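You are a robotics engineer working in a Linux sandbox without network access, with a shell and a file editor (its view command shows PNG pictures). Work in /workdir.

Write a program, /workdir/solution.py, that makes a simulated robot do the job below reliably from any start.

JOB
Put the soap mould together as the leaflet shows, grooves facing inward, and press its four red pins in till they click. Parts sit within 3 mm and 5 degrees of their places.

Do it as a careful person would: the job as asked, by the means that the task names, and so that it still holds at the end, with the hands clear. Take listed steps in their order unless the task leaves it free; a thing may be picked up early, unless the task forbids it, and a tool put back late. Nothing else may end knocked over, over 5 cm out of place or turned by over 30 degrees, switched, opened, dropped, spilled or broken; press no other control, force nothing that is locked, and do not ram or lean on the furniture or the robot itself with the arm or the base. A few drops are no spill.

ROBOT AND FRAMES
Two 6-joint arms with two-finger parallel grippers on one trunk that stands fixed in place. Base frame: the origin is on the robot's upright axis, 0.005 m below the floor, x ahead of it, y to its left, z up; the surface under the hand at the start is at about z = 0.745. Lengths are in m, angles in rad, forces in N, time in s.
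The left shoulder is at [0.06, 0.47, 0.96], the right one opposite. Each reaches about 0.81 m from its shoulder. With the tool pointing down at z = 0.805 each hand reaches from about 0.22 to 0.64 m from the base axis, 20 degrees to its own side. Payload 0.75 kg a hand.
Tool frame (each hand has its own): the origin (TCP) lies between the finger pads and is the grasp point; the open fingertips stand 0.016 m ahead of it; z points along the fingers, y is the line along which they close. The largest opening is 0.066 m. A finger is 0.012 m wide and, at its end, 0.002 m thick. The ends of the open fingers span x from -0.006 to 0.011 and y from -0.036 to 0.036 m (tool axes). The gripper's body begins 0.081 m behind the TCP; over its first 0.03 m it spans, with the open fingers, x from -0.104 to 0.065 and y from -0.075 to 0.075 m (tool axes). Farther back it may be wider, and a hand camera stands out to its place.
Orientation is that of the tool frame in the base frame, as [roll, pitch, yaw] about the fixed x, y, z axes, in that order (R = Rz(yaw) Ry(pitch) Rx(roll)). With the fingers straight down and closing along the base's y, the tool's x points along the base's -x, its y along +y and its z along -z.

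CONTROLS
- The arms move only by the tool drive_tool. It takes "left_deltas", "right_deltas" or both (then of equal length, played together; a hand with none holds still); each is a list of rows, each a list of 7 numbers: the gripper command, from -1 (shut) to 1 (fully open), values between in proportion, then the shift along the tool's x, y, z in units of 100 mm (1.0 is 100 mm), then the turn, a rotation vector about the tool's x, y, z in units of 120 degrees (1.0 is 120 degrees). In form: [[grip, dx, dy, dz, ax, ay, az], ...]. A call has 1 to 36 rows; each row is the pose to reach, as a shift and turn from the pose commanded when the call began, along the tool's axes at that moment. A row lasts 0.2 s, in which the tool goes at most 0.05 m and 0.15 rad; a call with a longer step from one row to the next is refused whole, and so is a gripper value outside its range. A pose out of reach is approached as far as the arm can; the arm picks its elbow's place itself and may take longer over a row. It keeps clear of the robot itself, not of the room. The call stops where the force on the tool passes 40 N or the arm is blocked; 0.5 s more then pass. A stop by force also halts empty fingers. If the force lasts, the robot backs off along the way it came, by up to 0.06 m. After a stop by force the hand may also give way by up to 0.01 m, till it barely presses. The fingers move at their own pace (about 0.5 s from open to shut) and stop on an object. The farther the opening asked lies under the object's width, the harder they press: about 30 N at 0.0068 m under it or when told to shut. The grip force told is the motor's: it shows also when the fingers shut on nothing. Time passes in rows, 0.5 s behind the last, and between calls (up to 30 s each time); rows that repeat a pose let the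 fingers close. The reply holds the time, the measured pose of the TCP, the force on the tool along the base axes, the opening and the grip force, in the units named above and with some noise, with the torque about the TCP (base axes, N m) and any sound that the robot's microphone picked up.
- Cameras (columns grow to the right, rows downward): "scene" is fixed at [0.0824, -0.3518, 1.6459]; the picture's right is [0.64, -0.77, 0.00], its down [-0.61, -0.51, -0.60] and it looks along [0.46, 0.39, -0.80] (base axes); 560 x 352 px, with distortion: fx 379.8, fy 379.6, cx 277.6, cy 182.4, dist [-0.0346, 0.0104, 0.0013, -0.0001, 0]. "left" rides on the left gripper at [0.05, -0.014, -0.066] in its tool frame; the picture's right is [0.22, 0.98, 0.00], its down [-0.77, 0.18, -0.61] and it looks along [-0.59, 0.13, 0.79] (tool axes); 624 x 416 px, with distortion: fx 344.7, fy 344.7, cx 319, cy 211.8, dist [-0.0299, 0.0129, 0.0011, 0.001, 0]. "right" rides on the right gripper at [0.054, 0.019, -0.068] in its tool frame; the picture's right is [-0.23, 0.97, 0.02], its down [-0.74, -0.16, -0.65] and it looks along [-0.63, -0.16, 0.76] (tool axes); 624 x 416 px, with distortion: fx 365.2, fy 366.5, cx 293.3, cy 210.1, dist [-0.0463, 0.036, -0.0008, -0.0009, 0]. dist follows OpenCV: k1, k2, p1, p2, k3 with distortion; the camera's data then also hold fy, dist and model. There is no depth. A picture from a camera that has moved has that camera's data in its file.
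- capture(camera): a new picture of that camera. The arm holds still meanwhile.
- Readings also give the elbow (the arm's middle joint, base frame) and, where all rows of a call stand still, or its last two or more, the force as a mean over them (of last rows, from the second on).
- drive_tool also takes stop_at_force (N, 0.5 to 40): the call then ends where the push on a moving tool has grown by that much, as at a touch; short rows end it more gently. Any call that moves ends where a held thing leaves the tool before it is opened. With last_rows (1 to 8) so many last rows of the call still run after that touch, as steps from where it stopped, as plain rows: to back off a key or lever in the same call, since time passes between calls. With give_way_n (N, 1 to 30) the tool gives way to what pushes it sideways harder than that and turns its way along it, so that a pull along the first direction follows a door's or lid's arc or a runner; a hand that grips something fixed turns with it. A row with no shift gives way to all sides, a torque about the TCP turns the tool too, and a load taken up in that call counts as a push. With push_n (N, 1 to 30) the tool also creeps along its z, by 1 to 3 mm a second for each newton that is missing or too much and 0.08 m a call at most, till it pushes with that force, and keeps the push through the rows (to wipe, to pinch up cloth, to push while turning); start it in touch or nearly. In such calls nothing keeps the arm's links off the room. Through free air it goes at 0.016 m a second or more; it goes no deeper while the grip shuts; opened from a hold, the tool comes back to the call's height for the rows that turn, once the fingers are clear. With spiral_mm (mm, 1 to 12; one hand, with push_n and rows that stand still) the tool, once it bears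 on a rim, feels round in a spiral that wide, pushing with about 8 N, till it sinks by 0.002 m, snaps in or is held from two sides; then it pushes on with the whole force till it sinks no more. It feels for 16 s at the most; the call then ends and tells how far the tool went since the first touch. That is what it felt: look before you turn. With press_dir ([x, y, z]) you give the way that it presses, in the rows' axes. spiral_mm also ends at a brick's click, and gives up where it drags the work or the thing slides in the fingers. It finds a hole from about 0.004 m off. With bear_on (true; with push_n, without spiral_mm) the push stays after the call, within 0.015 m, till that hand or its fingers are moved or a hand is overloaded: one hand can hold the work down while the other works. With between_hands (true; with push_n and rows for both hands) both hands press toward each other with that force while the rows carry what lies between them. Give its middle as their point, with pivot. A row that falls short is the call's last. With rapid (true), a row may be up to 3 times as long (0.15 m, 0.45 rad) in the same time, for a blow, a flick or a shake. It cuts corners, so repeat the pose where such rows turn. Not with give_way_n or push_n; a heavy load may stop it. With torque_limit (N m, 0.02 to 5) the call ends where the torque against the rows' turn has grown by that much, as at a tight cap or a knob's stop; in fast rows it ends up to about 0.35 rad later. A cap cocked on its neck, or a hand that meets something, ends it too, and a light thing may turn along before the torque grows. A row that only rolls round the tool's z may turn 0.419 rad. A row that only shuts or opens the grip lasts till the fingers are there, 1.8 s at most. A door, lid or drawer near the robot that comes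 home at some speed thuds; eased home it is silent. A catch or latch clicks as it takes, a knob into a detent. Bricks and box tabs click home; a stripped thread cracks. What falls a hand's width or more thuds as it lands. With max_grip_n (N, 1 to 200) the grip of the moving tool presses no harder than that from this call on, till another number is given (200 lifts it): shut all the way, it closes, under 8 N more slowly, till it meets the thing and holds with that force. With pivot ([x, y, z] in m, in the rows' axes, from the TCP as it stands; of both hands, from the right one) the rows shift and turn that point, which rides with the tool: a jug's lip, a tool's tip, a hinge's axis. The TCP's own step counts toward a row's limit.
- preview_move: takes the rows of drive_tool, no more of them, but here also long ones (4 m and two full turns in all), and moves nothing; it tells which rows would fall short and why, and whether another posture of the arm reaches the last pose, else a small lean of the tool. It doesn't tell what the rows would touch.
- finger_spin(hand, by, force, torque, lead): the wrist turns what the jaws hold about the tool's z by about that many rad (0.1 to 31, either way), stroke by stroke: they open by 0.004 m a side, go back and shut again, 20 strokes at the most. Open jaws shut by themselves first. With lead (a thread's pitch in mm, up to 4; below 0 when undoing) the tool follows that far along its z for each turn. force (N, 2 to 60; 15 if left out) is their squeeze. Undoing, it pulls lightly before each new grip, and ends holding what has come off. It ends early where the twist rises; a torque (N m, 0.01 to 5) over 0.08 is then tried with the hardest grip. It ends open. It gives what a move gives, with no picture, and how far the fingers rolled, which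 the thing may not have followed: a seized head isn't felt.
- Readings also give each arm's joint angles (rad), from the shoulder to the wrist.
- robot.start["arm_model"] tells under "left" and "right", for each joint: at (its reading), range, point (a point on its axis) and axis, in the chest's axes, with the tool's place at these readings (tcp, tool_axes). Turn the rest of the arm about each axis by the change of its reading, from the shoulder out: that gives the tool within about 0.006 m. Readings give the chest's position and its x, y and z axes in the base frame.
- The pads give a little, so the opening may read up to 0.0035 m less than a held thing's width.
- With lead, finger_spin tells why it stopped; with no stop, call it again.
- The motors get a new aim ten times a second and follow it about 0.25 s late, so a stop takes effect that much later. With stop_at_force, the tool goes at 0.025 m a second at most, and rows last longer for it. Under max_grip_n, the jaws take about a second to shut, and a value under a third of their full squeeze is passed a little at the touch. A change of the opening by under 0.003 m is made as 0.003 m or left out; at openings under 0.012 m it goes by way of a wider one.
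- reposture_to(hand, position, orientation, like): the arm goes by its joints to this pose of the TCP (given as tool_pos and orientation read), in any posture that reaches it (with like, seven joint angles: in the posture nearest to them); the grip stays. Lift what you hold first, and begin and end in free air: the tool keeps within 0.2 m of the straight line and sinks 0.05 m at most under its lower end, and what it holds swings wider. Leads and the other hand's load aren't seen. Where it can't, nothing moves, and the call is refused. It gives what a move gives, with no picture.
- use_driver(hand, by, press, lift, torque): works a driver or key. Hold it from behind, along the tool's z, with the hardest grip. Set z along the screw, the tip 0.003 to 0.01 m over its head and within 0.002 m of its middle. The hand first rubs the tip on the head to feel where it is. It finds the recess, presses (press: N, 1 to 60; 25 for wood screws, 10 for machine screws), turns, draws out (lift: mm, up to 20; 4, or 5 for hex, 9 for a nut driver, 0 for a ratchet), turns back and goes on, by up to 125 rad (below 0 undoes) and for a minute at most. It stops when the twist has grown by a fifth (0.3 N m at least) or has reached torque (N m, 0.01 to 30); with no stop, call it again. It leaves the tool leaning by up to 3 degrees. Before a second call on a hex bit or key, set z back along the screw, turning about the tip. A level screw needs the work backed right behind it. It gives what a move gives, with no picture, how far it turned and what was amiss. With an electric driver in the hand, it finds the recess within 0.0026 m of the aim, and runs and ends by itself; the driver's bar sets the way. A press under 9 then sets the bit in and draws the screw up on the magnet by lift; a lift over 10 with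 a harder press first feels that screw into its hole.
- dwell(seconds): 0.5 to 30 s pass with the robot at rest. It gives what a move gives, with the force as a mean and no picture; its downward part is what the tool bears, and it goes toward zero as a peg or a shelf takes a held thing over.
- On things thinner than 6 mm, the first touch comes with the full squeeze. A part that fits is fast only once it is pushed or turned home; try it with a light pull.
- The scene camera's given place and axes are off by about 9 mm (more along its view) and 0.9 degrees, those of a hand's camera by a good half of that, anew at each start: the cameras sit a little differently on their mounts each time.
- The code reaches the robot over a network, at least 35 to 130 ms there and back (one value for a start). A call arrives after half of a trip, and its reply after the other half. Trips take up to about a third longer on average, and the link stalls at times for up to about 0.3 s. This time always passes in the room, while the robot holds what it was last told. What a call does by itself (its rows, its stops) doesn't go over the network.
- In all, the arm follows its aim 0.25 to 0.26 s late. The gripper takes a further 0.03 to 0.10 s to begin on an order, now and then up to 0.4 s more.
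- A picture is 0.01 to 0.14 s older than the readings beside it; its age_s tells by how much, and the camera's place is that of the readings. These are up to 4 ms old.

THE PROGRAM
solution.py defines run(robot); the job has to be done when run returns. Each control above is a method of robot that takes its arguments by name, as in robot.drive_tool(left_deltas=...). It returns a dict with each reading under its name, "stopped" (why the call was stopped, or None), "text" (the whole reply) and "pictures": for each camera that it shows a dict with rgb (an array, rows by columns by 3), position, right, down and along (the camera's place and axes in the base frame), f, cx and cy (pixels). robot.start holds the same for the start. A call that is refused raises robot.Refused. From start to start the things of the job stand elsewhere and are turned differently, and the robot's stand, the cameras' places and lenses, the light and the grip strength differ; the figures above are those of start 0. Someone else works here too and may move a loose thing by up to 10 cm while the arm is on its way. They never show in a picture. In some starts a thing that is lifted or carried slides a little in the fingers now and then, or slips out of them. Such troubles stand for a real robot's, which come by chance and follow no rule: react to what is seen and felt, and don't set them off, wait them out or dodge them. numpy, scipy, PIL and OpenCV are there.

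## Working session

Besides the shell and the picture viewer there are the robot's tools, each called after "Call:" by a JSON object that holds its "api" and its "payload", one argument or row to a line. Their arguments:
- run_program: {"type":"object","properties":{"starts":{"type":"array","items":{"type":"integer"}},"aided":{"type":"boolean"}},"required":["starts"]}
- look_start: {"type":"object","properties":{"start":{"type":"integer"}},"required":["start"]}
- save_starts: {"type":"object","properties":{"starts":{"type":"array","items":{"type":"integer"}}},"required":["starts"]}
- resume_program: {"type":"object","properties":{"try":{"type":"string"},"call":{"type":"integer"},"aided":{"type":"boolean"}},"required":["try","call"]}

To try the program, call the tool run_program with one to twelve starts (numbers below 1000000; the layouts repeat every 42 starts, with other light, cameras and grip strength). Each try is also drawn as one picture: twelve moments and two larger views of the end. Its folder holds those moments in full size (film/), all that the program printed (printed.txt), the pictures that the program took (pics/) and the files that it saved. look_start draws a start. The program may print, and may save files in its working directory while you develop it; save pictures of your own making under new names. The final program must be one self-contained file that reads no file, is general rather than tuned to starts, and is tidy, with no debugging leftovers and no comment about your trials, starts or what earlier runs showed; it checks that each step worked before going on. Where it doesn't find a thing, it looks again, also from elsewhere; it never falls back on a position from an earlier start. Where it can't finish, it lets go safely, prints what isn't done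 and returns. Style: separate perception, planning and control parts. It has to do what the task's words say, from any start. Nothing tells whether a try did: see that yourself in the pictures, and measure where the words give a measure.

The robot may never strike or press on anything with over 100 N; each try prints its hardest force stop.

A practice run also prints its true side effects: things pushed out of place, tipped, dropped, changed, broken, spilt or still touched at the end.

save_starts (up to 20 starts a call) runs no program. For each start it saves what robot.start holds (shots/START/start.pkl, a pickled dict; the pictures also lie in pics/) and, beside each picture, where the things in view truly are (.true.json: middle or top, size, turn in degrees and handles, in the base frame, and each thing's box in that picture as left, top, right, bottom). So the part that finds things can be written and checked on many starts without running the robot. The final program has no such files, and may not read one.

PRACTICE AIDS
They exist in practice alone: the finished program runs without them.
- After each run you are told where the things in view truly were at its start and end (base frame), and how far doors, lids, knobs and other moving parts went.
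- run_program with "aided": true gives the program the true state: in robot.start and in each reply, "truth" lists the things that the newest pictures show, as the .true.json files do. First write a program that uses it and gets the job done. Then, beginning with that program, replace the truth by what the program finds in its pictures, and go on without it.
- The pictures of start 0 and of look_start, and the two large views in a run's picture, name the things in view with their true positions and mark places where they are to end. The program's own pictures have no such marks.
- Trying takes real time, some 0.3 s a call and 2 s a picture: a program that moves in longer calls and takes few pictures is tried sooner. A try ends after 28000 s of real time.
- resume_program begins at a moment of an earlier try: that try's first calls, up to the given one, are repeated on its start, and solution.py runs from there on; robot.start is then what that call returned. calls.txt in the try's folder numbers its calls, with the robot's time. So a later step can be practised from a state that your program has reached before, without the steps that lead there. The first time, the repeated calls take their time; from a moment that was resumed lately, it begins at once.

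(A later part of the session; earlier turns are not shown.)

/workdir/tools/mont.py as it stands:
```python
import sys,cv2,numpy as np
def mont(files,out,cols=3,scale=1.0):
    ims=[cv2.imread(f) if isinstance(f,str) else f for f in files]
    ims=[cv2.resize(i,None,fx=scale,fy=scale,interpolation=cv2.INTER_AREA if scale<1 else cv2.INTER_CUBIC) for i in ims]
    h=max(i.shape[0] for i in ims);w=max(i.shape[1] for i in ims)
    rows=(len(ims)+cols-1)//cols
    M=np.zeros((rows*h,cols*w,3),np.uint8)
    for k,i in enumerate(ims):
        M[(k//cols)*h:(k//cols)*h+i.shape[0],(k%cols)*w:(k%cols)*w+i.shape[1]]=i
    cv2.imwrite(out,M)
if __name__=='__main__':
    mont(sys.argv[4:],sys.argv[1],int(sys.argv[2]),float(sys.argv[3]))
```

View /workdir/tmp/m.png

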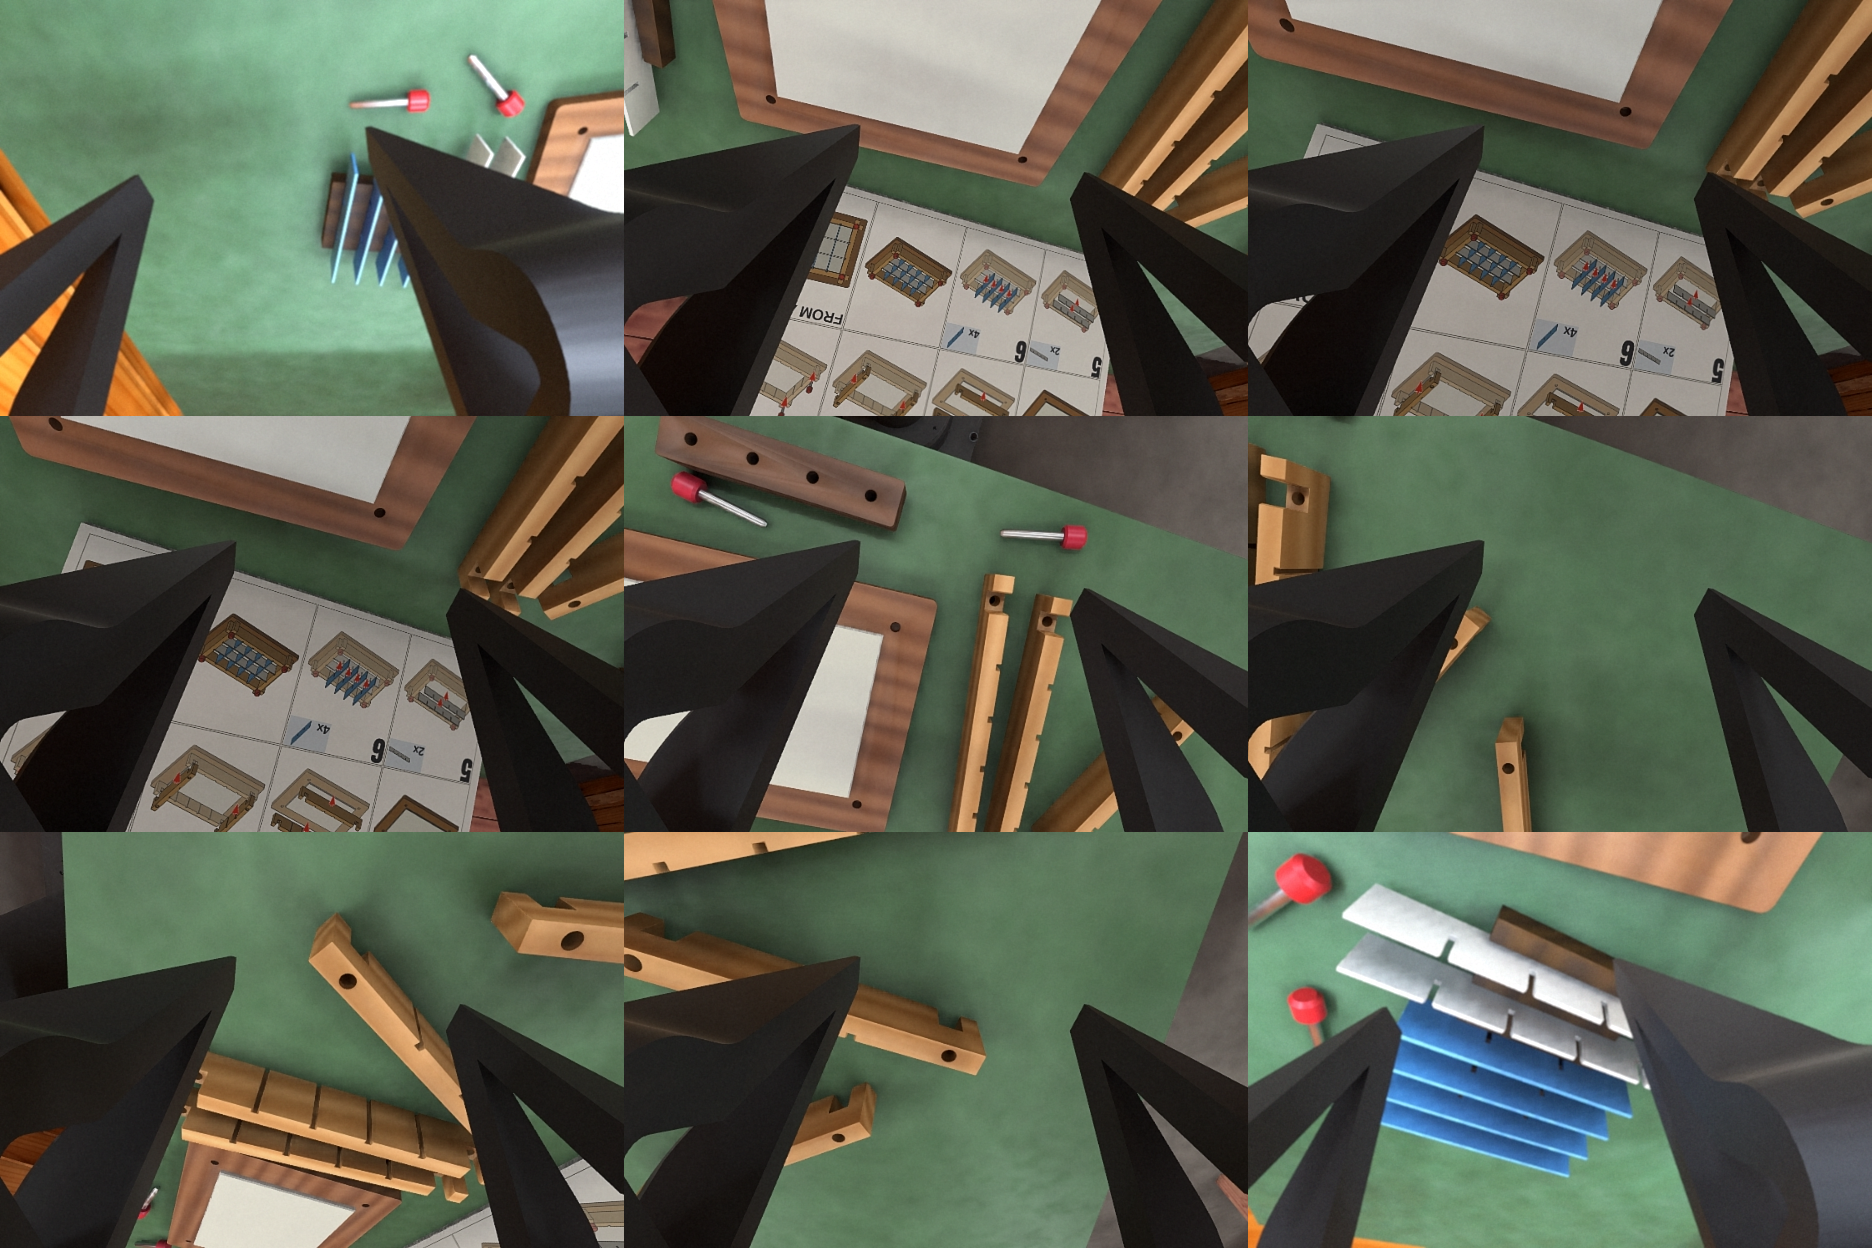

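View /workdir/runs/003_start0/film.png

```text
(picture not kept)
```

```bash
cd /workdir; grep -vE "^(right_|chest|left_(ft|wrist|open|grip|elbow)|CAP|taken)" runs/003_start0/printed.txt | sed -n 8,40p; python3 - <<'E'
import cv2,numpy as np
a=cv2.imread('runs/003_start0/pics/009_left.png')[100:,100:500]
a=cv2.resize(cv2.rotate(a,cv2.ROTATE_180),None,fx=2.5,fy=2.5,interpolation=cv2.INTER_CUBIC)
b=cv2.imread('shots/10/pics/000_scene.png')[0:240,330:560]
b=cv2.resize(b,None,fx=3.3,fy=3.3,interpolation=cv2.INTER_CUBIC)
import sys;sys.path.insert(0,'tools')
from mont import mont
mont([a,b],'tmp/m.png',2)
E
python3 tools/mont.py tmp/m2.png 4 0.75 shots/{1,2,3,4,5,7,8,12}/pics/000_{right,left}.png
```

```text
MOVE left [0.5, 0.03, 0.95] 1.4609739780426025 []
time: 4.7
left_tool_pos: [0.4892, 0.0315, 0.9533]
left_orientation: [3.14, 0.278, 3.138]
left_joint angles: [0.864, 1.04, 0.0, 0.243, -0.211, 1.674, 0.819]
left hand out of reach, approached as far as the arm can: row 8 (row 8: the arm is stretched; short by 0.01 m and 0.017 rad)
left joints allow a turn about the tool's z of: [3.84, -2.094]
MOVE left [0.58, 0.08, 0.93] 0.9179370403289795 []
time: 6.2
left_tool_pos: [0.5491, 0.075, 0.921]
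left_orientation: [3.129, 0.302, 3.136]
left_joint angles: [0.747, 1.052, 0.0, 0.337, -0.211, 1.536, 0.726]
left hand out of reach, approached as far as the arm can: row 4 (row 4: the arm is stretched; short by 0.026 m and 0.017 rad)
left joints allow a turn about the tool's z of: [3.665, -2.269]
MOVE left [0.58, -0.08, 0.93] 0.48827028274536133 []
time: 7.1
left_tool_pos: [0.5498, 0.0745, 0.9353]
left_orientation: [-3.14, 0.316, -3.137]
left_joint angles: [0.747, 1.066, 0.0, 0.26, -0.211, 1.58, 0.723]
left hand out of reach, approached as far as the arm can: row 1 (row 1: the arm is stretched; short by 0.025 m and 0.0 rad)
left joints allow a turn about the tool's z of: [3.665, -2.269]
MOVE left [0.45, 0.0, 0.95] 1.328068733215332 []
time: 9.4
left_tool_pos: [0.4184, 0.1499, 0.949]
left_orientation: [3.135, -0.442, -3.138]
left_joint angles: [0.627, 0.749, 0.0, 0.853, 0.262, 1.897, 0.667]
left joints allow a turn about the tool's z of: [3.665, -2.269]
MOVE left [0.48, 0.3, 0.92] 1.702437162399292 []
time: 12.4
left_tool_pos: [0.4482, 0.4495, 0.9241]
left_orientation: [-3.123, -0.44, 3.135]
left_joint angles: [0.037, 0.471, 0.0, 1.424, 0.033, 1.686, 0.03]
left joints allow a turn about the tool's z of: [2.967, -2.967]
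```

View /workdir/tmp/m.png

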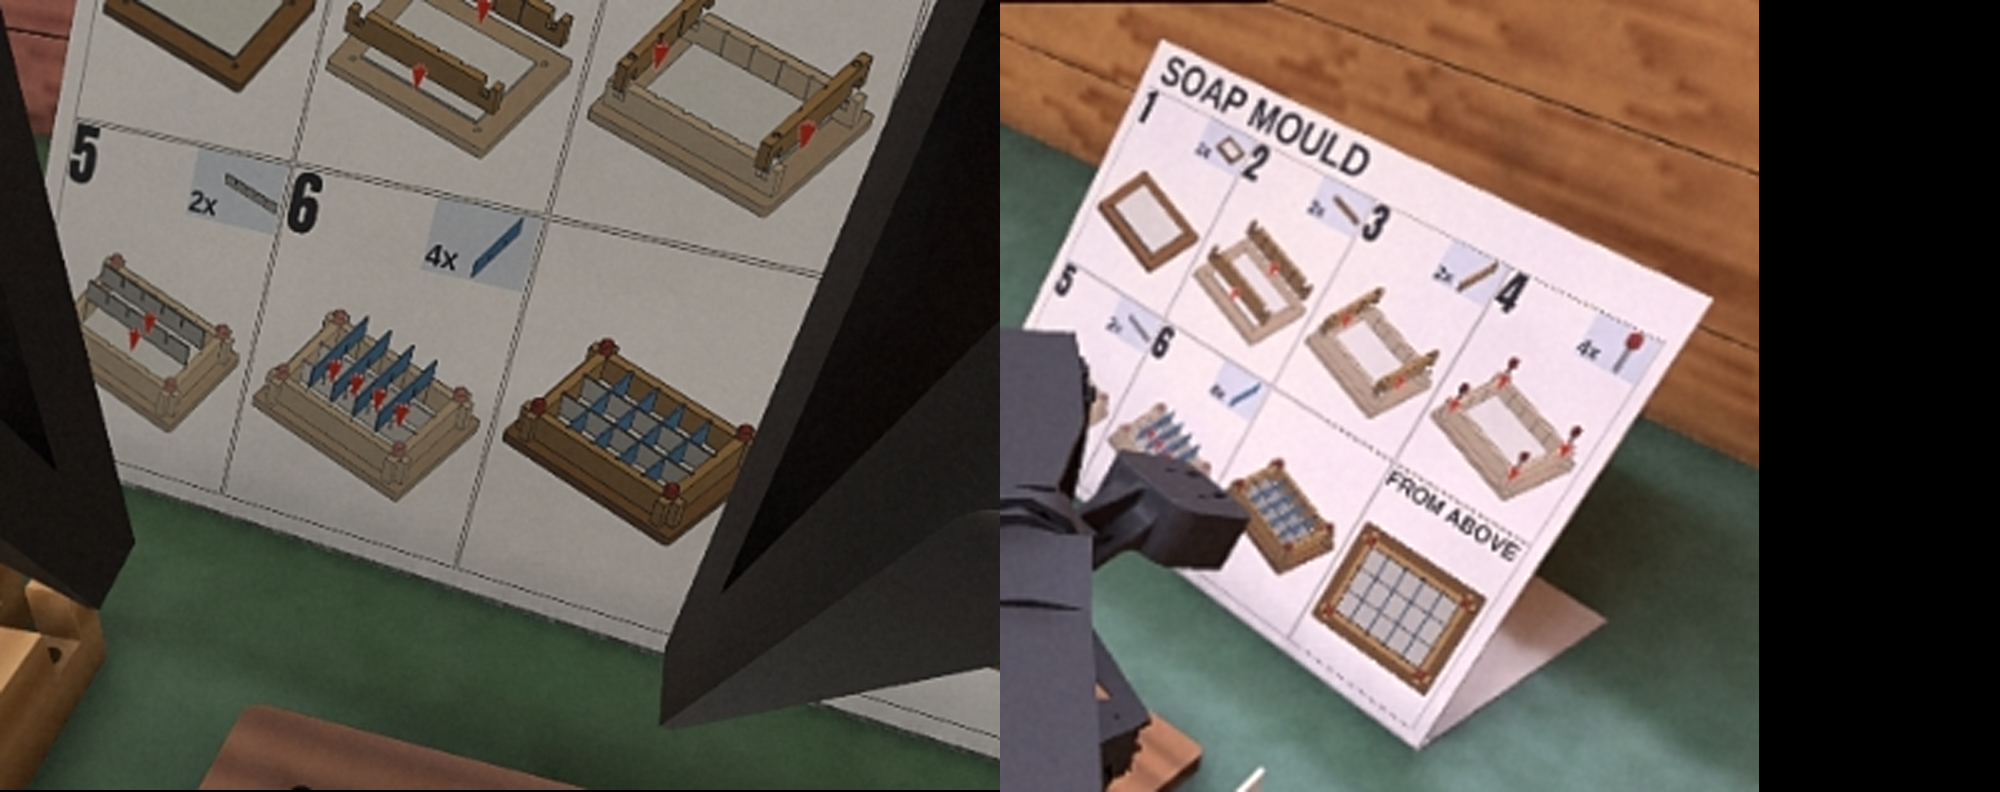

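View /workdir/tmp/m2.png

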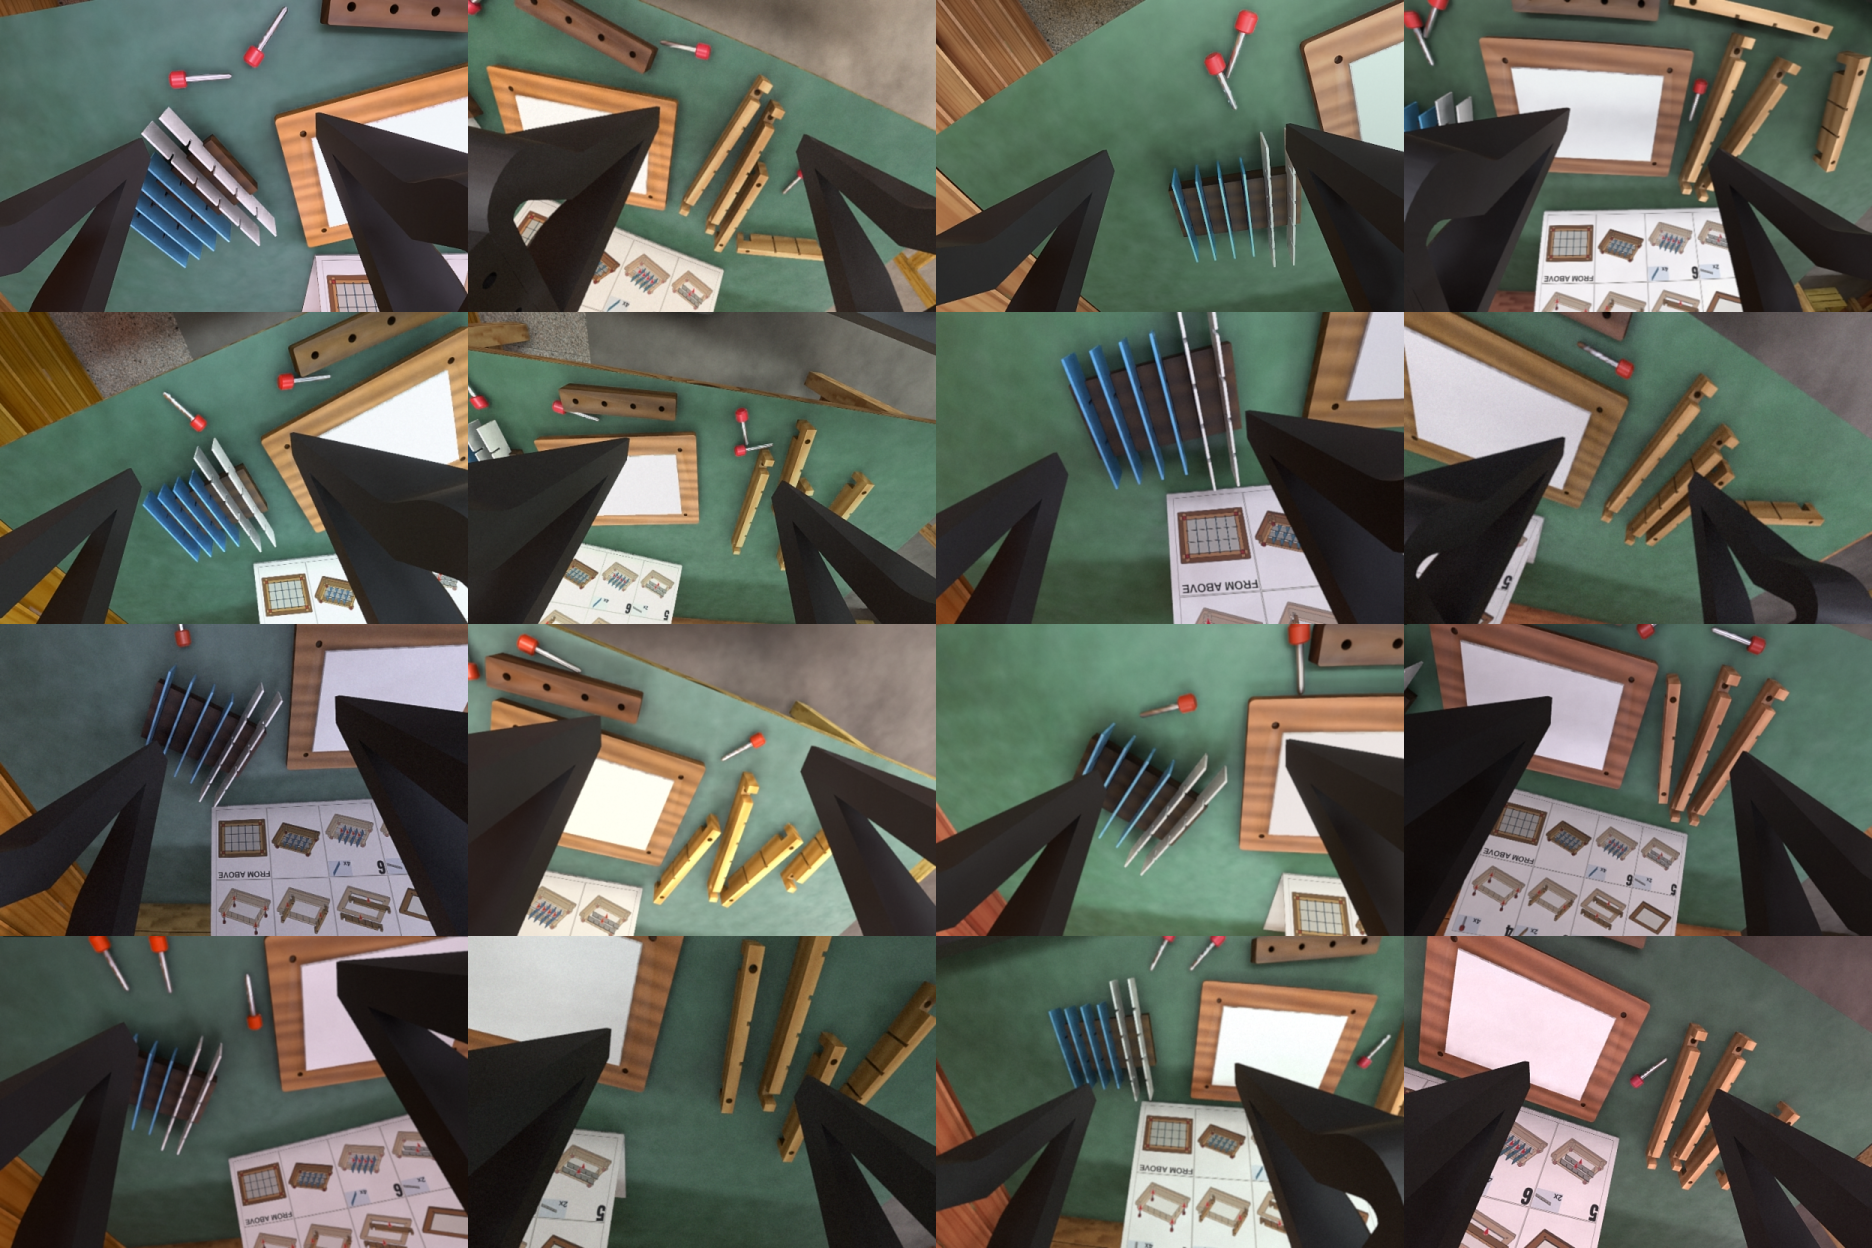

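```bash
cd /workdir; cat > tools/layout.py <<'E'
import json,pickle,cv2,numpy as np,sys
sys.path.insert(0,'/workdir/tools')
from mont import mont
def truth(s):
    T={}
    for c in ['scene','left','right']:
        for t in json.load(open(f'/workdir/shots/{s}/pics/000_{c}.true.json'))['things']:
            T[(t['name'],tuple(t['centre']))]=t
    return list(T.values())
if __name__=='__main__':
  ims=[]
  for s in range(20):
    im=np.full((290,480,3),255,np.uint8)
    P=lambda x,y:(int((0.62-y)*420*16),int((0.82-x)*420*16))
    for sy in(.47,-.47): cv2.circle(im,P(.06,sy),int(.6*420*16),(200,200,200),1,16,4)
    T=truth(s)
    for t in T:
        c=np.array(t['centre'][:2]);a=np.radians(t['yaw']);u=np.array([np.cos(a),np.sin(a)]);v=np.array([-u[1],u[0]])
        if 'pin' in t['name'] and 'block' not in t['name']:
            cv2.circle(im,P(*c),5*16,(0,0,255),-1,16,4);continue
        q=[P(*(c+i*u*t['size'][0]/2+j*v*t['size'][1]/2)) for i,j in((1,1),(1,-1),(-1,-1),(-1,1))]
        cv2.polylines(im,[np.array(q)],True,(0,0,0),1,16,4)
        if 'wall' in t['name']: cv2.line(im,P(*c),P(*(c+v*.02)),(255,0,0),1,16,4)
    cv2.putText(im,str(s),(5,20),0,.7,(0,0,0));cv2.rectangle(im,(0,0),(479,289),(0,0,0))
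    ims.append(im)
    b=[t for t in T if t['name']=='mould base']; w=[t for t in T if t['name']=='long mould wall'][0]
    d=pickle.load(open(f'/workdir/shots/{s}/start.pkl','rb'))
    from scipy.spatial.transform import Rotation as Rot
    o=''
    for h in('left','right'):
        R=Rot.from_euler('xyz',d[h+'_orientation']).as_matrix();p=d['pictures'][h]
        o+=f" {h[0]} {np.round(R.T@(p['position']-d[h+'_tool_pos']),3)} {np.round(R.T@p['along'],2)}"
    print(s,len(T),[(t['centre'],t['yaw']) for t in b],w['size'][0],w['foot_top_z'][0],[t['tilt'] for t in T if t['tilt']],o)
  mont(ims,'/workdir/tmp/m.png',4)
E
python3 tools/layout.py
```

```text
0 16 [([0.535, 0.008, 0.756], -92.0)] 0.27 0.745 [84, 84, 84, 84]  l [ 0.05  -0.014 -0.064] [-0.59  0.13  0.79] r [ 0.055  0.02  -0.069] [-0.63 -0.16  0.76]
1 16 [] 0.265 0.738 [84, 84, 84, 84]  l [ 0.043 -0.017 -0.06 ] [-0.56  0.08  0.83] r [ 0.054  0.016 -0.068] [-0.54 -0.11  0.83]
2 16 [([0.459, 0.083, 0.758], -76.0)] 0.276 0.747 [84, 84, 84, 84]  l [ 0.046 -0.018 -0.066] [-0.53  0.19  0.82] r [ 0.05   0.011 -0.068] [-0.51 -0.18  0.84]
3 16 [] 0.273 0.745 [84, 84, 84, 84]  l [ 0.055 -0.013 -0.068] [-0.54  0.14  0.83] r [ 0.048  0.02  -0.068] [-0.54 -0.11  0.83]
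4 16 [] 0.265 0.744 [84, 84, 84, 84]  l [ 0.053 -0.014 -0.064] [-0.56  0.2   0.8 ] r [ 0.049  0.017 -0.064] [-0.54 -0.11  0.83]
5 16 [] 0.277 0.742 [84, 84, 84, 84]  l [ 0.049 -0.013 -0.063] [-0.53  0.14  0.84] r [ 0.047  0.015 -0.067] [-0.62 -0.23  0.75]
6 16 [([0.41, -0.059, 0.743], -101.0)] 0.266 0.733 [84, 84, 84, 84, 90]  l [ 0.051 -0.013 -0.063] [-0.55  0.21  0.81] r [ 0.048  0.019 -0.066] [-0.51 -0.15  0.85]
7 16 [] 0.277 0.748 [84, 84, 84, 84]  l [ 0.05  -0.01  -0.066] [-0.64  0.12  0.76] r [ 0.048  0.01  -0.067] [-0.5  -0.17  0.85]
8 16 [([0.461, 0.075, 0.748], -89.0)] 0.263 0.737 [84, 84, 84]  l [ 0.049 -0.018 -0.063] [-0.55  0.16  0.82] r [ 0.044  0.013 -0.065] [-0.64 -0.15  0.75]
9 16 [([0.534, -0.02, 0.76], -100.0)] 0.263 0.749 [84, 84, 84, 84]  l [ 0.055 -0.013 -0.066] [-0.57  0.2   0.8 ] r [ 0.051  0.012 -0.07 ] [-0.55 -0.21  0.81]
10 16 [] 0.273 0.75 [84, 84, 84, 84]  l [ 0.049 -0.02  -0.068] [-0.55  0.11  0.83] r [ 0.045  0.014 -0.065] [-0.56 -0.2   0.81]
11 16 [([0.544, 0.019, 0.751], -92.0)] 0.268 0.74 [84, 84, 84, 84]  l [ 0.053 -0.021 -0.063] [-0.53  0.15  0.83] r [ 0.052  0.02  -0.066] [-0.51 -0.18  0.84]
12 16 [([0.428, -0.024, 0.75], -103.0)] 0.263 0.739 [84, 84, 84, 84]  l [ 0.057 -0.016 -0.067] [-0.52  0.13  0.84] r [ 0.053  0.017 -0.067] [-0.53 -0.15  0.83]
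13 16 [([0.535, -0.006, 0.751], -101.0)] 0.28 0.74 [84, 84, 84, 84]  l [ 0.054 -0.02  -0.067] [-0.62  0.1   0.77] r [ 0.045  0.012 -0.066] [-0.59 -0.16  0.79]
14 16 [([0.52, 0.099, 0.752], -88.0)] 0.273 0.741 [84, 84, 84, 84]  l [ 0.047 -0.016 -0.066] [-0.52  0.2   0.83] r [ 0.044  0.013 -0.064] [-0.56 -0.21  0.8 ]
15 16 [] 0.265 0.737 [84, 84, 84, 84, 90]  l [ 0.048 -0.019 -0.063] [-0.51  0.15  0.85] r [ 0.045  0.012 -0.064] [-0.6  -0.1   0.79]
16 16 [([0.502, 0.026, 0.758], -81.0)] 0.268 0.747 [45, 84, 84, 84]  l [ 0.053 -0.019 -0.065] [-0.5   0.16  0.85] r [ 0.049  0.017 -0.07 ] [-0.55 -0.21  0.81]
17 16 [([0.459, 0.015, 0.742], -80.0)] 0.267 0.731 [84, 84, 84, 84]  l [ 0.055 -0.011 -0.065] [-0.57  0.18  0.8 ] r [ 0.049  0.011 -0.067] [-0.62 -0.14  0.78]
18 16 [([0.524, 0.062, 0.75], -81.0)] 0.276 0.738 [84, 84, 84, 84, 90]  l [ 0.052 -0.011 -0.063] [-0.55  0.13  0.82] r [ 0.051  0.008 -0.069] [-0.56 -0.2   0.8 ]
19 16 [([0.479, -0.011, 0.747], -84.0)] 0.267 0.736 [84, 84, 84, 84]  l [ 0.053 -0.016 -0.063] [-0.52  0.12  0.85] r [ 0.044  0.017 -0.065] [-0.56 -0.18  0.81]
```

View /workdir/tmp/m.png

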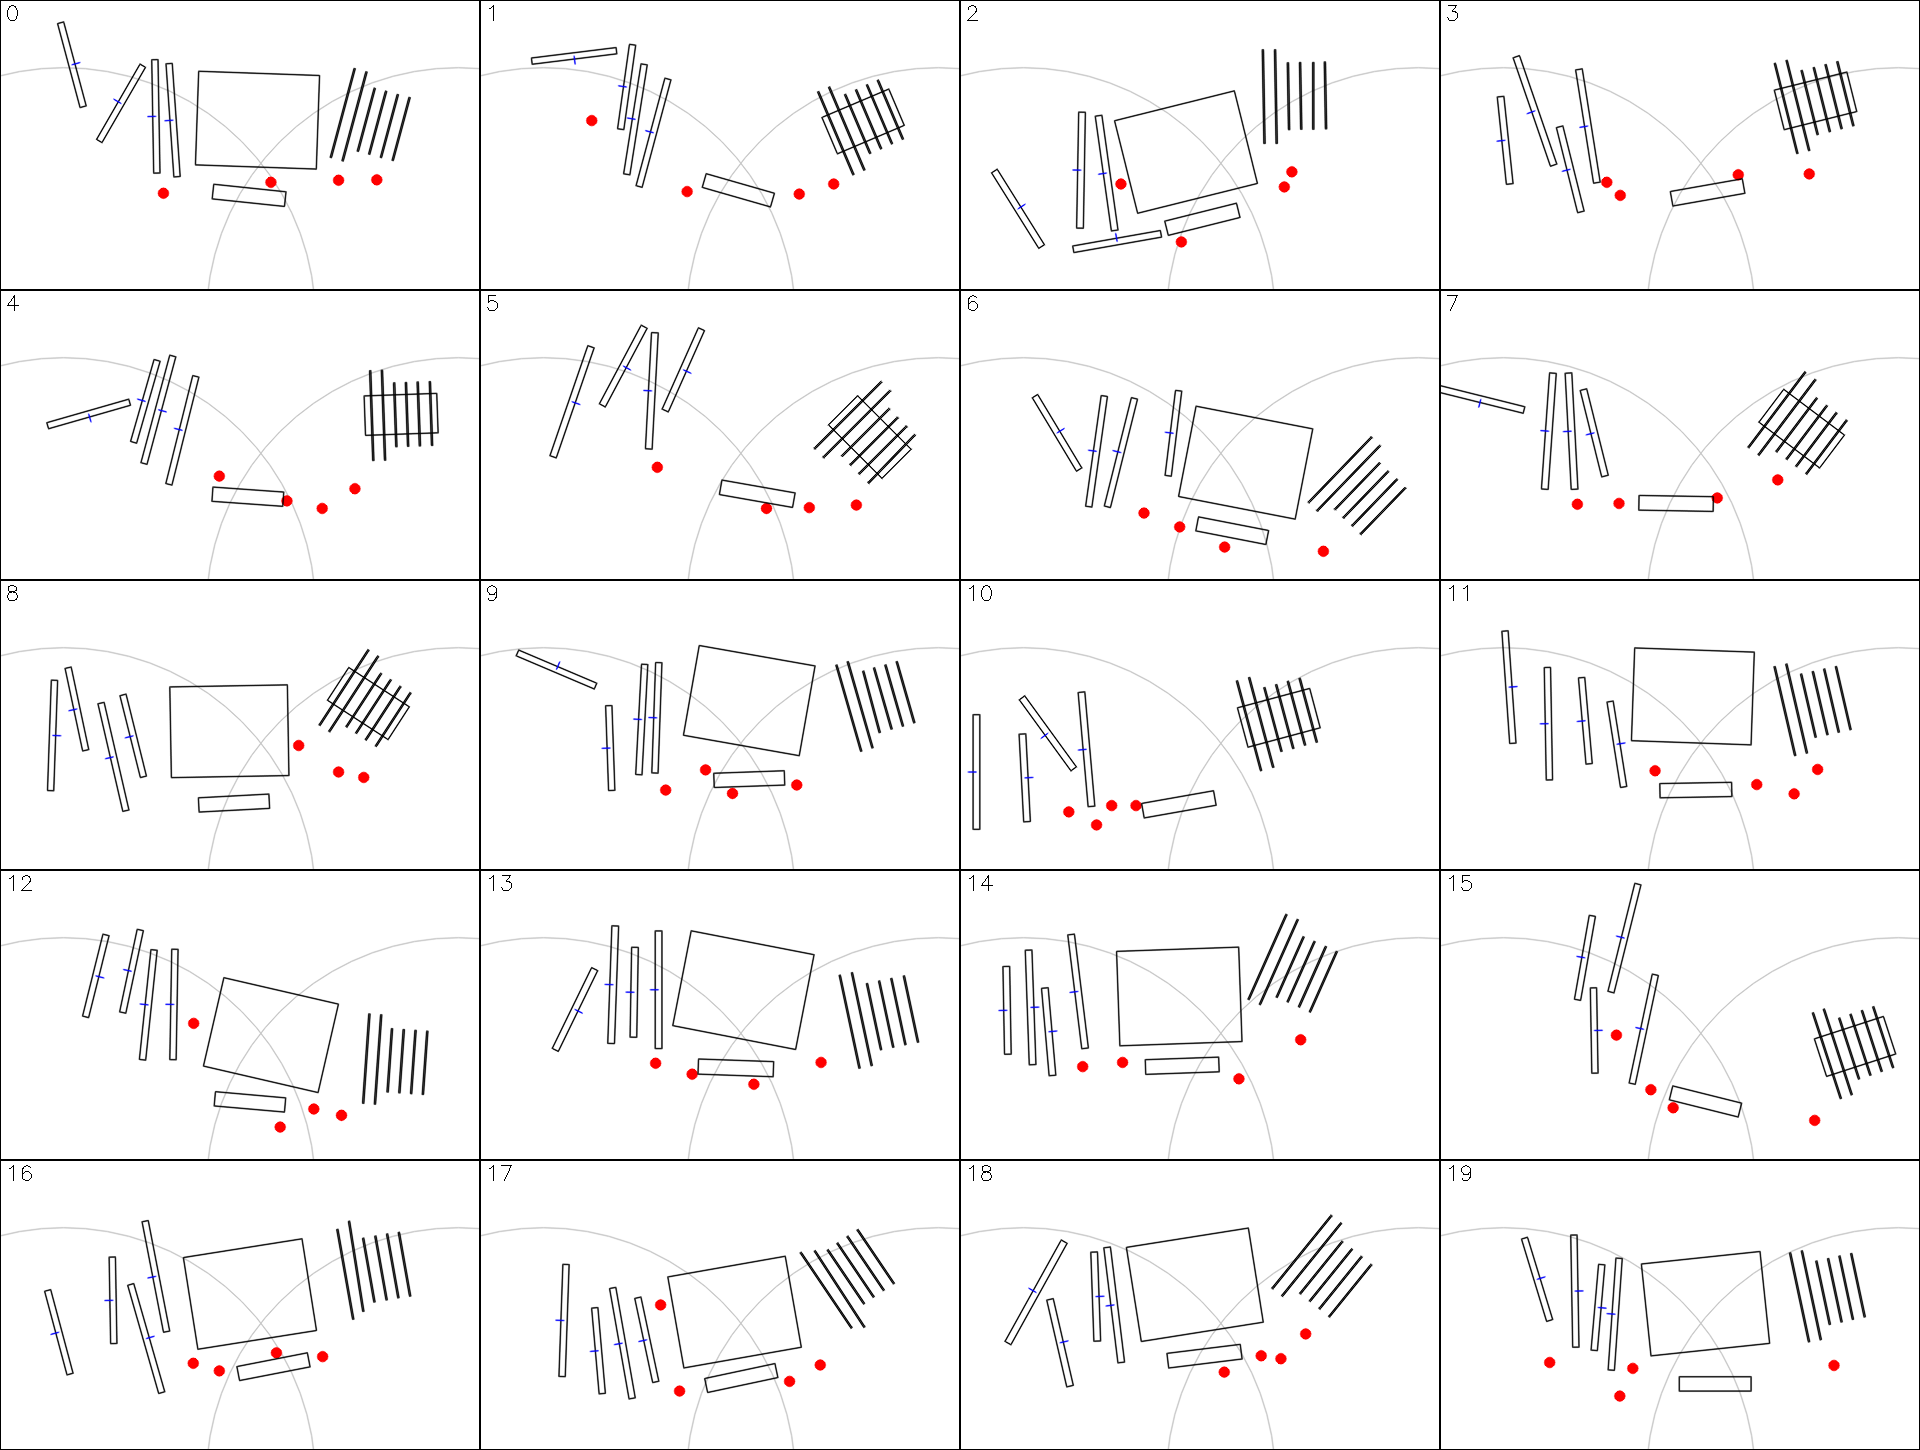

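```bash
cd /workdir; mkdir -p dev
cat > dev/kin.py <<'E'
import numpy as np, pickle, time
from scipy.spatial.transform import Rotation as Rot
SH={'left':np.array([.06,.47,.96]),'right':np.array([.06,-.47,.96])}
UP=np.hypot(.3,.05955);BEND=np.arctan2(.05955,.3);FORE=.3;TOOL=.1998
LO=np.array([-3.054,-1.815,.035,-3.054,-1.832,-3.054]);HI=np.array([3.054,1.221,3.106,3.054,2.199,3.054])
def rz(a):c,s=np.cos(a),np.sin(a);return np.array([[c,-s,0],[s,c,0],[0,0,1.]])
def ry(a):c,s=np.cos(a),np.sin(a);return np.array([[c,0,s],[0,1.,0],[-s,0,c]])
def rx(a):c,s=np.cos(a),np.sin(a);return np.array([[1.,0,0],[0,c,-s],[0,s,c]])
def frame(R=np.eye(3),p=(0,0,0)):
    T=np.eye(4);T[:3,:3]=R;T[:3,3]=p;return T
def inv(T):return frame(T[:3,:3].T,-T[:3,:3].T@T[:3,3])
def fk(h,q):
    R=rz(q[0])@ry(q[1]);p=SH[h]+R@[.05955,0,.3]
    R=R@ry(q[2]);p=p+R[:,2]*FORE
    R=R@rz(q[3])@ry(q[4])@rz(q[5])
    return frame(R,p+R[:,2]*TOOL)
def ik(h,T):
    w=T[:3,3]-T[:3,2]*TOOL-SH[h];d=np.linalg.norm(w)
    if d>=UP+FORE:return None
    a=np.arctan2(w[1],w[0]);e=np.arccos((d*d-UP*UP-FORE*FORE)/(2*UP*FORE))
    b=np.arctan2(np.hypot(w[0],w[1]),w[2])-np.arctan2(FORE*np.sin(e),UP+FORE*np.cos(e))
    M=(rz(a)@ry(b+e)).T@T[:3,:3]
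    return np.array([a,b-BEND,e+BEND,np.arctan2(M[1,2],M[0,2]),np.arccos(np.clip(M[2,2],-1,1)),np.arctan2(M[2,1],-M[2,0])])
def ok(q,m=.06):return q is not None and (q>LO+m).all() and (q<HI-m).all() and q[2]>.55 and q[4]>.3 and abs(q[3])<1.6
def rpose(r,h):return frame(Rot.from_euler('xyz',r[h+'_orientation']).as_matrix(),r[h+'_tool_pos'])
def campose(p):
    R=np.array([p['right'],p['down'],p['along']]).T;u,_,v=np.linalg.svd(R);return frame(u@v,p['position'])
def tool(p,head,tilt,up=True):
    R=rz(head)@ry(np.pi-tilt)
    return frame(R@rz(np.pi) if up else R,p)
class Bot:
    def __init__(s,robot):
        s.robot=robot;s.r=robot.start;s.cmd={h:rpose(s.r,h) for h in SH};s.g={h:1. for h in SH};s.log=[];s.shots=[]
        s.eye={h:inv(s.cmd[h])@campose(robot.capture(camera=h)['pictures'][h]) for h in SH}
    def path(s,h,Ts,g=None,**kw):
        if g is not None:s.g[h]=g
        for k in range(0,len(Ts),36):
            I=inv(s.cmd[h]);rows=[]
            for T in Ts[k:k+36]:
                D=I@T;rows.append([float(x) for x in(s.g[h],*(D[:3,3]/.1),*(Rot.from_matrix(D[:3,:3]).as_rotvec()/np.radians(120)))])
            t=time.time();s.r=s.robot.drive_tool(**{h+'_deltas':rows},**kw);s.cmd[h]=T
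            s.log.append(dict(h=h,cmd=T,Ts=Ts[k:k+36],r=s.r,kw=kw,dt=time.time()-t))
            ex=[l for l in s.r['text'].split('\n') if not l.startswith(('time','left_','right_','chest')) and 'joints allow' not in l]
            if ex or s.r['stopped']:print('NOTE',len(s.log),s.r['stopped'],ex)
        return s.r
    def line(s,h,T,g=None,step=.03,hold=1,**kw):
        A=s.cmd[h];w=Rot.from_matrix(A[:3,:3].T@T[:3,:3]).as_rotvec();d=T[:3,3]-A[:3,3]
        n=int(max(np.linalg.norm(d)/step,np.linalg.norm(w)/.13))+1
        Ts=[frame(A[:3,:3]@Rot.from_rotvec(w*i/n).as_matrix(),A[:3,3]+d*i/n) for i in range(1,n+1)]
        return s.path(h,Ts+[T]*hold,g,**kw)
    def joint(s,h,q,g=None,hold=1,zmin=.84):
        q0=ik(h,s.cmd[h]);u=np.linspace(0,1,300)
        for lift in np.arange(0,1,.05):
            Ts=[fk(h,q0+(q-q0)*t-np.array([0,1,0,0,0,0])*lift*np.sin(np.pi*t)) for t in u]
            if min(T[2,3] for T in Ts)>=min(zmin,Ts[0][2,3],Ts[-1][2,3])-1e-4:break
        out=[];A=Ts[0]
        for T in Ts[1:]:
            if np.linalg.norm(T[:3,3]-A[:3,3])>.04 or np.trace(A[:3,:3].T@T[:3,:3])<1+2*np.cos(.12):out.append(T);A=T
        return s.path(h,out+[Ts[-1]]*(1+hold),g)
    def snap(s,c,tag=''):
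        r=s.robot.capture(camera=c)
        s.shots.append(dict(cam=c,pic=r['pictures'][c],r={k:v for k,v in s.r.items() if k!='pictures'},truth=r.get('truth'),cmd=dict(s.cmd),tag=tag,g=dict(s.g)))
    def save(s):pickle.dump(dict(log=s.log,shots=s.shots,eye=s.eye),open('log.pkl','wb'))
    def view(s,h,eye,at,spin):
        z=np.array(at)-eye;z/=np.linalg.norm(z);x=np.cross([1,0.01,0],z);x/=np.linalg.norm(x)
        return frame(np.array([x,np.cross(z,x),z]).T@rz(spin)@rx(-.25),eye)@inv(s.eye[h])
BODY=np.array([[x,y,z,1] for x,y,z in[(0,.04,.02),(0,-.04,.02),(-.11,.03,-.09),(-.11,-.03,-.09),(.07,.075,-.06),(.07,-.075,-.06),(-.12,0,-.13)]])
E
cat > solution.py <<'E'
import sys;sys.path[:0]=['/workdir/dev','/workdir/tools']
from kin import *
def run(robot):
    b=Bot(robot);rng=np.random.default_rng(1)
    tr=robot.start['truth']
    tr=tr['things'] if isinstance(tr,dict) else tr
    print(len(tr))
    get=lambda n:[np.array(t['centre']) for t in tr if t['name']==n]
    base=get('mould base')[0]
    park={h:ik(h,tool([.33,.47*s,.98],0,0,False)) for h,s in(('left',1),('right',-1))}
    for h in park:b.joint(h,park[h])
    b.snap('scene')
    def views(h,at,n,dist,el,jit,tag):
        qs=[]
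        for _ in range(100000):
            if len(qs)==n:break
            a=rng.uniform(0,6.28);e=np.radians(rng.uniform(*el));t=at+np.r_[rng.uniform(-jit,jit,2),0]
            T=b.view(h,t+rng.uniform(*dist)*np.array([np.cos(a)*np.cos(e),np.sin(a)*np.cos(e),np.sin(e)]),t,rng.uniform(0,6.28))
            q=ik(h,T);B=BODY@T.T
            if ok(q) and B[:,2].min()>.82 and (B[:,0].max()<base[0]+.12 or tag!='base') and B[:,0].min()>.22 and B[:,0].max()<base[0]+.14 and q[2]<2.3:qs.append((q,tag))
        return qs
    for h in('left','right'):
        V=views(h,base,36,(.2,.36),(35,90),.03,'base')
        if h=='left':
            for p in get('long mould wall')+get('short mould wall'):V+=views(h,p,5,(.15,.25),(40,90),.05,'wall')
        else:
            V+=views(h,get('long divider')[0],10,(.14,.25),(25,90),.05,'div')
        for p in get('locking pin'):
            if (p[1]>0)==(h=='left'):V+=views(h,p,2,(.14,.18),(50,90),.01,'pin')
        V.sort(key=lambda v:v[0][5]+rng.normal()*.5)
        for q,tag in V:
            b.joint(h,q,hold=2,zmin=.86);b.snap(h,tag)
        b.joint(h,park[h])
        for g in(.5,0,-.5,-.8,-1,1):
            b.line(h,b.cmd[h],g=g,hold=4);b.snap(h,'fingers')
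    b.save()
E
```

```text
(no output)
```

Call:
{"api": "run_program", "payload": {
  "starts": [0,2,12],
  "aided": true
}}

```text
start 0: the program ran to its end; ended at 367 s after 251 calls; force stops 0; side effects: none; picture: runs/004_start0/film.png
truly, at the start (base frame, m): long mould wall middle [0.535, 0.209, 0.766], turned 4.0 degrees; short mould wall middle [0.575, 0.333, 0.766], turned -30.0 degrees; long mould wall middle [0.544, 0.25, 0.766], turned 1.0 degrees; short mould wall middle [0.667, 0.45, 0.766], turned -165.0 degrees; long divider middle [0.552, -0.195, 0.772], turned 165.0 degrees; long divider middle [0.544, -0.223, 0.772], turned 165.0 degrees; short divider middle [0.536, -0.251, 0.772], turned 165.0 degrees; short divider middle [0.529, -0.278, 0.772], turned 165.0 degrees; short divider middle [0.521, -0.306, 0.772], turned 165.0 degrees; short divider middle [0.514, -0.334, 0.772], turned 165.0 degrees; locking pin middle [0.361, 0.232, 0.752], turned -144.0 degrees; locking pin middle [0.392, -0.185, 0.752], turned 157.0 degrees; locking pin middle [0.387, -0.024, 0.752], turned 135.0 degrees; locking pin middle [0.393, -0.276, 0.752], turned -155.0 degrees; pin block middle [0.356, 0.028, 0.761], turned -96.0 degrees; mould base middle [0.535, 0.008, 0.756], turned -92.0 degrees
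truly, at the end (base frame, m): long mould wall middle [0.535, 0.209, 0.766], turned 4.0 degrees; short mould wall middle [0.575, 0.333, 0.766], turned -30.0 degrees; long mould wall middle [0.544, 0.25, 0.766], turned 1.0 degrees; short mould wall middle [0.667, 0.45, 0.766], turned -165.0 degrees; long divider middle [0.552, -0.195, 0.772], turned 165.0 degrees; long divider middle [0.544, -0.223, 0.772], turned 165.0 degrees; short divider middle [0.536, -0.251, 0.772], turned 165.0 degrees; short divider middle [0.529, -0.278, 0.772], turned 165.0 degrees; short divider middle [0.521, -0.306, 0.772], turned 165.0 degrees; short divider middle [0.514, -0.334, 0.772], turned 165.0 degrees; locking pin middle [0.361, 0.232, 0.752], turned -144.0 degrees; locking pin middle [0.392, -0.185, 0.752], turned 157.0 degrees; locking pin middle [0.387, -0.024, 0.752], turned 135.0 degrees; locking pin middle [0.393, -0.276, 0.752], turned -155.0 degrees; divider holder middle [0.533, -0.264, 0.755], turned -105.0 degrees
16

start 2: the program ran to its end; ended at 386 s after 251 calls; force stops 0; side effects: none; picture: runs/004_start2/film.png
truly, at the start (base frame, m): long mould wall middle [0.409, 0.272, 0.768], turned 8.0 degrees; short mould wall middle [0.324, 0.483, 0.768], turned -148.0 degrees; long mould wall middle [0.416, 0.333, 0.768], turned -1.0 degrees; short mould wall middle [0.246, 0.247, 0.768], turned -80.0 degrees; long divider middle [0.591, -0.102, 0.775], turned 1.0 degrees; long divider middle [0.591, -0.131, 0.775], turned -179.0 degrees; short divider middle [0.592, -0.161, 0.775], turned -179.0 degrees; short divider middle [0.593, -0.19, 0.775], turned -179.0 degrees; short divider middle [0.593, -0.22, 0.775], turned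 -180.0 degrees; short divider middle [0.594, -0.249, 0.775], turned -179.0 degrees; locking pin middle [0.376, -0.151, 0.754], turned -87.0 degrees; locking pin middle [0.245, 0.094, 0.754], turned -140.0 degrees; locking pin middle [0.412, -0.169, 0.754], turned 76.0 degrees; locking pin middle [0.383, 0.238, 0.754], turned 74.0 degrees; pin block middle [0.299, 0.044, 0.764], turned -76.0 degrees; mould base middle [0.459, 0.083, 0.758], turned -76.0 degrees
truly, at the end (base frame, m): long mould wall middle [0.409, 0.272, 0.768], turned 8.0 degrees; short mould wall middle [0.324, 0.483, 0.768], turned -148.0 degrees; long mould wall middle [0.416, 0.333, 0.768], turned -1.0 degrees; short mould wall middle [0.246, 0.247, 0.768], turned -80.0 degrees; long divider middle [0.591, -0.102, 0.775], turned 1.0 degrees; long divider middle [0.591, -0.131, 0.775], turned -179.0 degrees; short divider middle [0.592, -0.161, 0.775], turned -179.0 degrees; short divider middle [0.593, -0.19, 0.775], turned -179.0 degrees; short divider middle [0.593, -0.22, 0.775], turned -180.0 degrees; short divider middle [0.594, -0.249, 0.775], turned -179.0 degrees; locking pin middle [0.376, -0.151, 0.754], turned -87.0 degrees; locking pin middle [0.245, 0.094, 0.754], turned -140.0 degrees; locking pin middle [0.412, -0.169, 0.754], turned 76.0 degrees; locking pin middle [0.383, 0.238, 0.754], turned 74.0 degrees
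16

start 12: the program ran to its end; ended at 328 s after 247 calls; force stops 0; side effects: none; picture: runs/004_start12/film.png
truly, at the start (base frame, m): long mould wall middle [0.5, 0.268, 0.76], turned -6.0 degrees; short mould wall middle [0.569, 0.393, 0.76], turned 166.0 degrees; long mould wall middle [0.501, 0.207, 0.76], turned -1.0 degrees; short mould wall middle [0.58, 0.308, 0.76], turned -12.0 degrees; long divider middle [0.372, -0.251, 0.766], turned 176.0 degrees; long divider middle [0.37, -0.279, 0.766], turned 176.0 degrees; short divider middle [0.368, -0.307, 0.766], turned 176.0 degrees; short divider middle [0.366, -0.335, 0.766], turned 176.0 degrees; short divider middle [0.364, -0.363, 0.766], turned 176.0 degrees; short divider middle [0.362, -0.391, 0.766], turned 176.0 degrees; locking pin middle [0.209, -0.046, 0.747], turned -24.0 degrees; locking pin middle [0.456, 0.16, 0.747], turned 140.0 degrees; locking pin middle [0.252, -0.126, 0.746], turned -113.0 degrees; locking pin middle [0.237, -0.192, 0.747], turned -42.0 degrees; pin block middle [0.269, 0.026, 0.755], turned -95.0 degrees; mould base middle [0.428, -0.024, 0.75], turned -103.0 degrees
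truly, at the end (base frame, m): long mould wall middle [0.5, 0.268, 0.76], turned -6.0 degrees; short mould wall middle [0.569, 0.393, 0.76], turned 166.0 degrees; long mould wall middle [0.501, 0.207, 0.76], turned -1.0 degrees; short mould wall middle [0.58, 0.308, 0.76], turned -12.0 degrees; long divider middle [0.372, -0.251, 0.766], turned 176.0 degrees; long divider middle [0.37, -0.279, 0.766], turned 176.0 degrees; short divider middle [0.368, -0.307, 0.766], turned 176.0 degrees; short divider middle [0.366, -0.335, 0.766], turned 176.0 degrees; short divider middle [0.364, -0.363, 0.766], turned 176.0 degrees; short divider middle [0.362, -0.391, 0.766], turned 176.0 degrees; locking pin middle [0.209, -0.046, 0.747], turned -24.0 degrees; locking pin middle [0.456, 0.16, 0.747], turned 140.0 degrees; locking pin middle [0.252, -0.126, 0.746], turned -113.0 degrees; locking pin middle [0.237, -0.192, 0.747], turned -42.0 degrees; divider holder middle [0.367, -0.321, 0.749], turned -94.0 degrees
16
```

```bash
cd /workdir; ls -l --time-style=full-iso runs/004*/log.pkl; cat > tools/sheet.py <<'E'
import sys,pickle,cv2,numpy as np
from mont import mont
L=pickle.load(open(sys.argv[1]+'/log.pkl','rb'))
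tags=sys.argv[2].split(',')
ims=[]
for i,s in enumerate(L['shots']):
    if s['tag'] in tags or str(i) in tags:
        im=s['pic']['rgb'][:,:,::-1].copy();cv2.putText(im,str(i),(5,30),0,1,(0,255,255),2);ims.append(im)
mont(ims,'/workdir/tmp/m.png',int(sys.argv[3]),float(sys.argv[4]))
E
python3 tools/sheet.py runs/004_start0 wall,div,pin 7 0.42
```

```text
-rw-r--r-- 1 agent agent 96718299 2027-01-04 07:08:29.488922552 +0000 runs/004_start0/log.pkl
-rw-r--r-- 1 agent agent 95113050 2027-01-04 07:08:24.180922749 +0000 runs/004_start12/log.pkl
-rw-r--r-- 1 agent agent 96721825 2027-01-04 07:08:47.624921879 +0000 runs/004_start2/log.pkl
```

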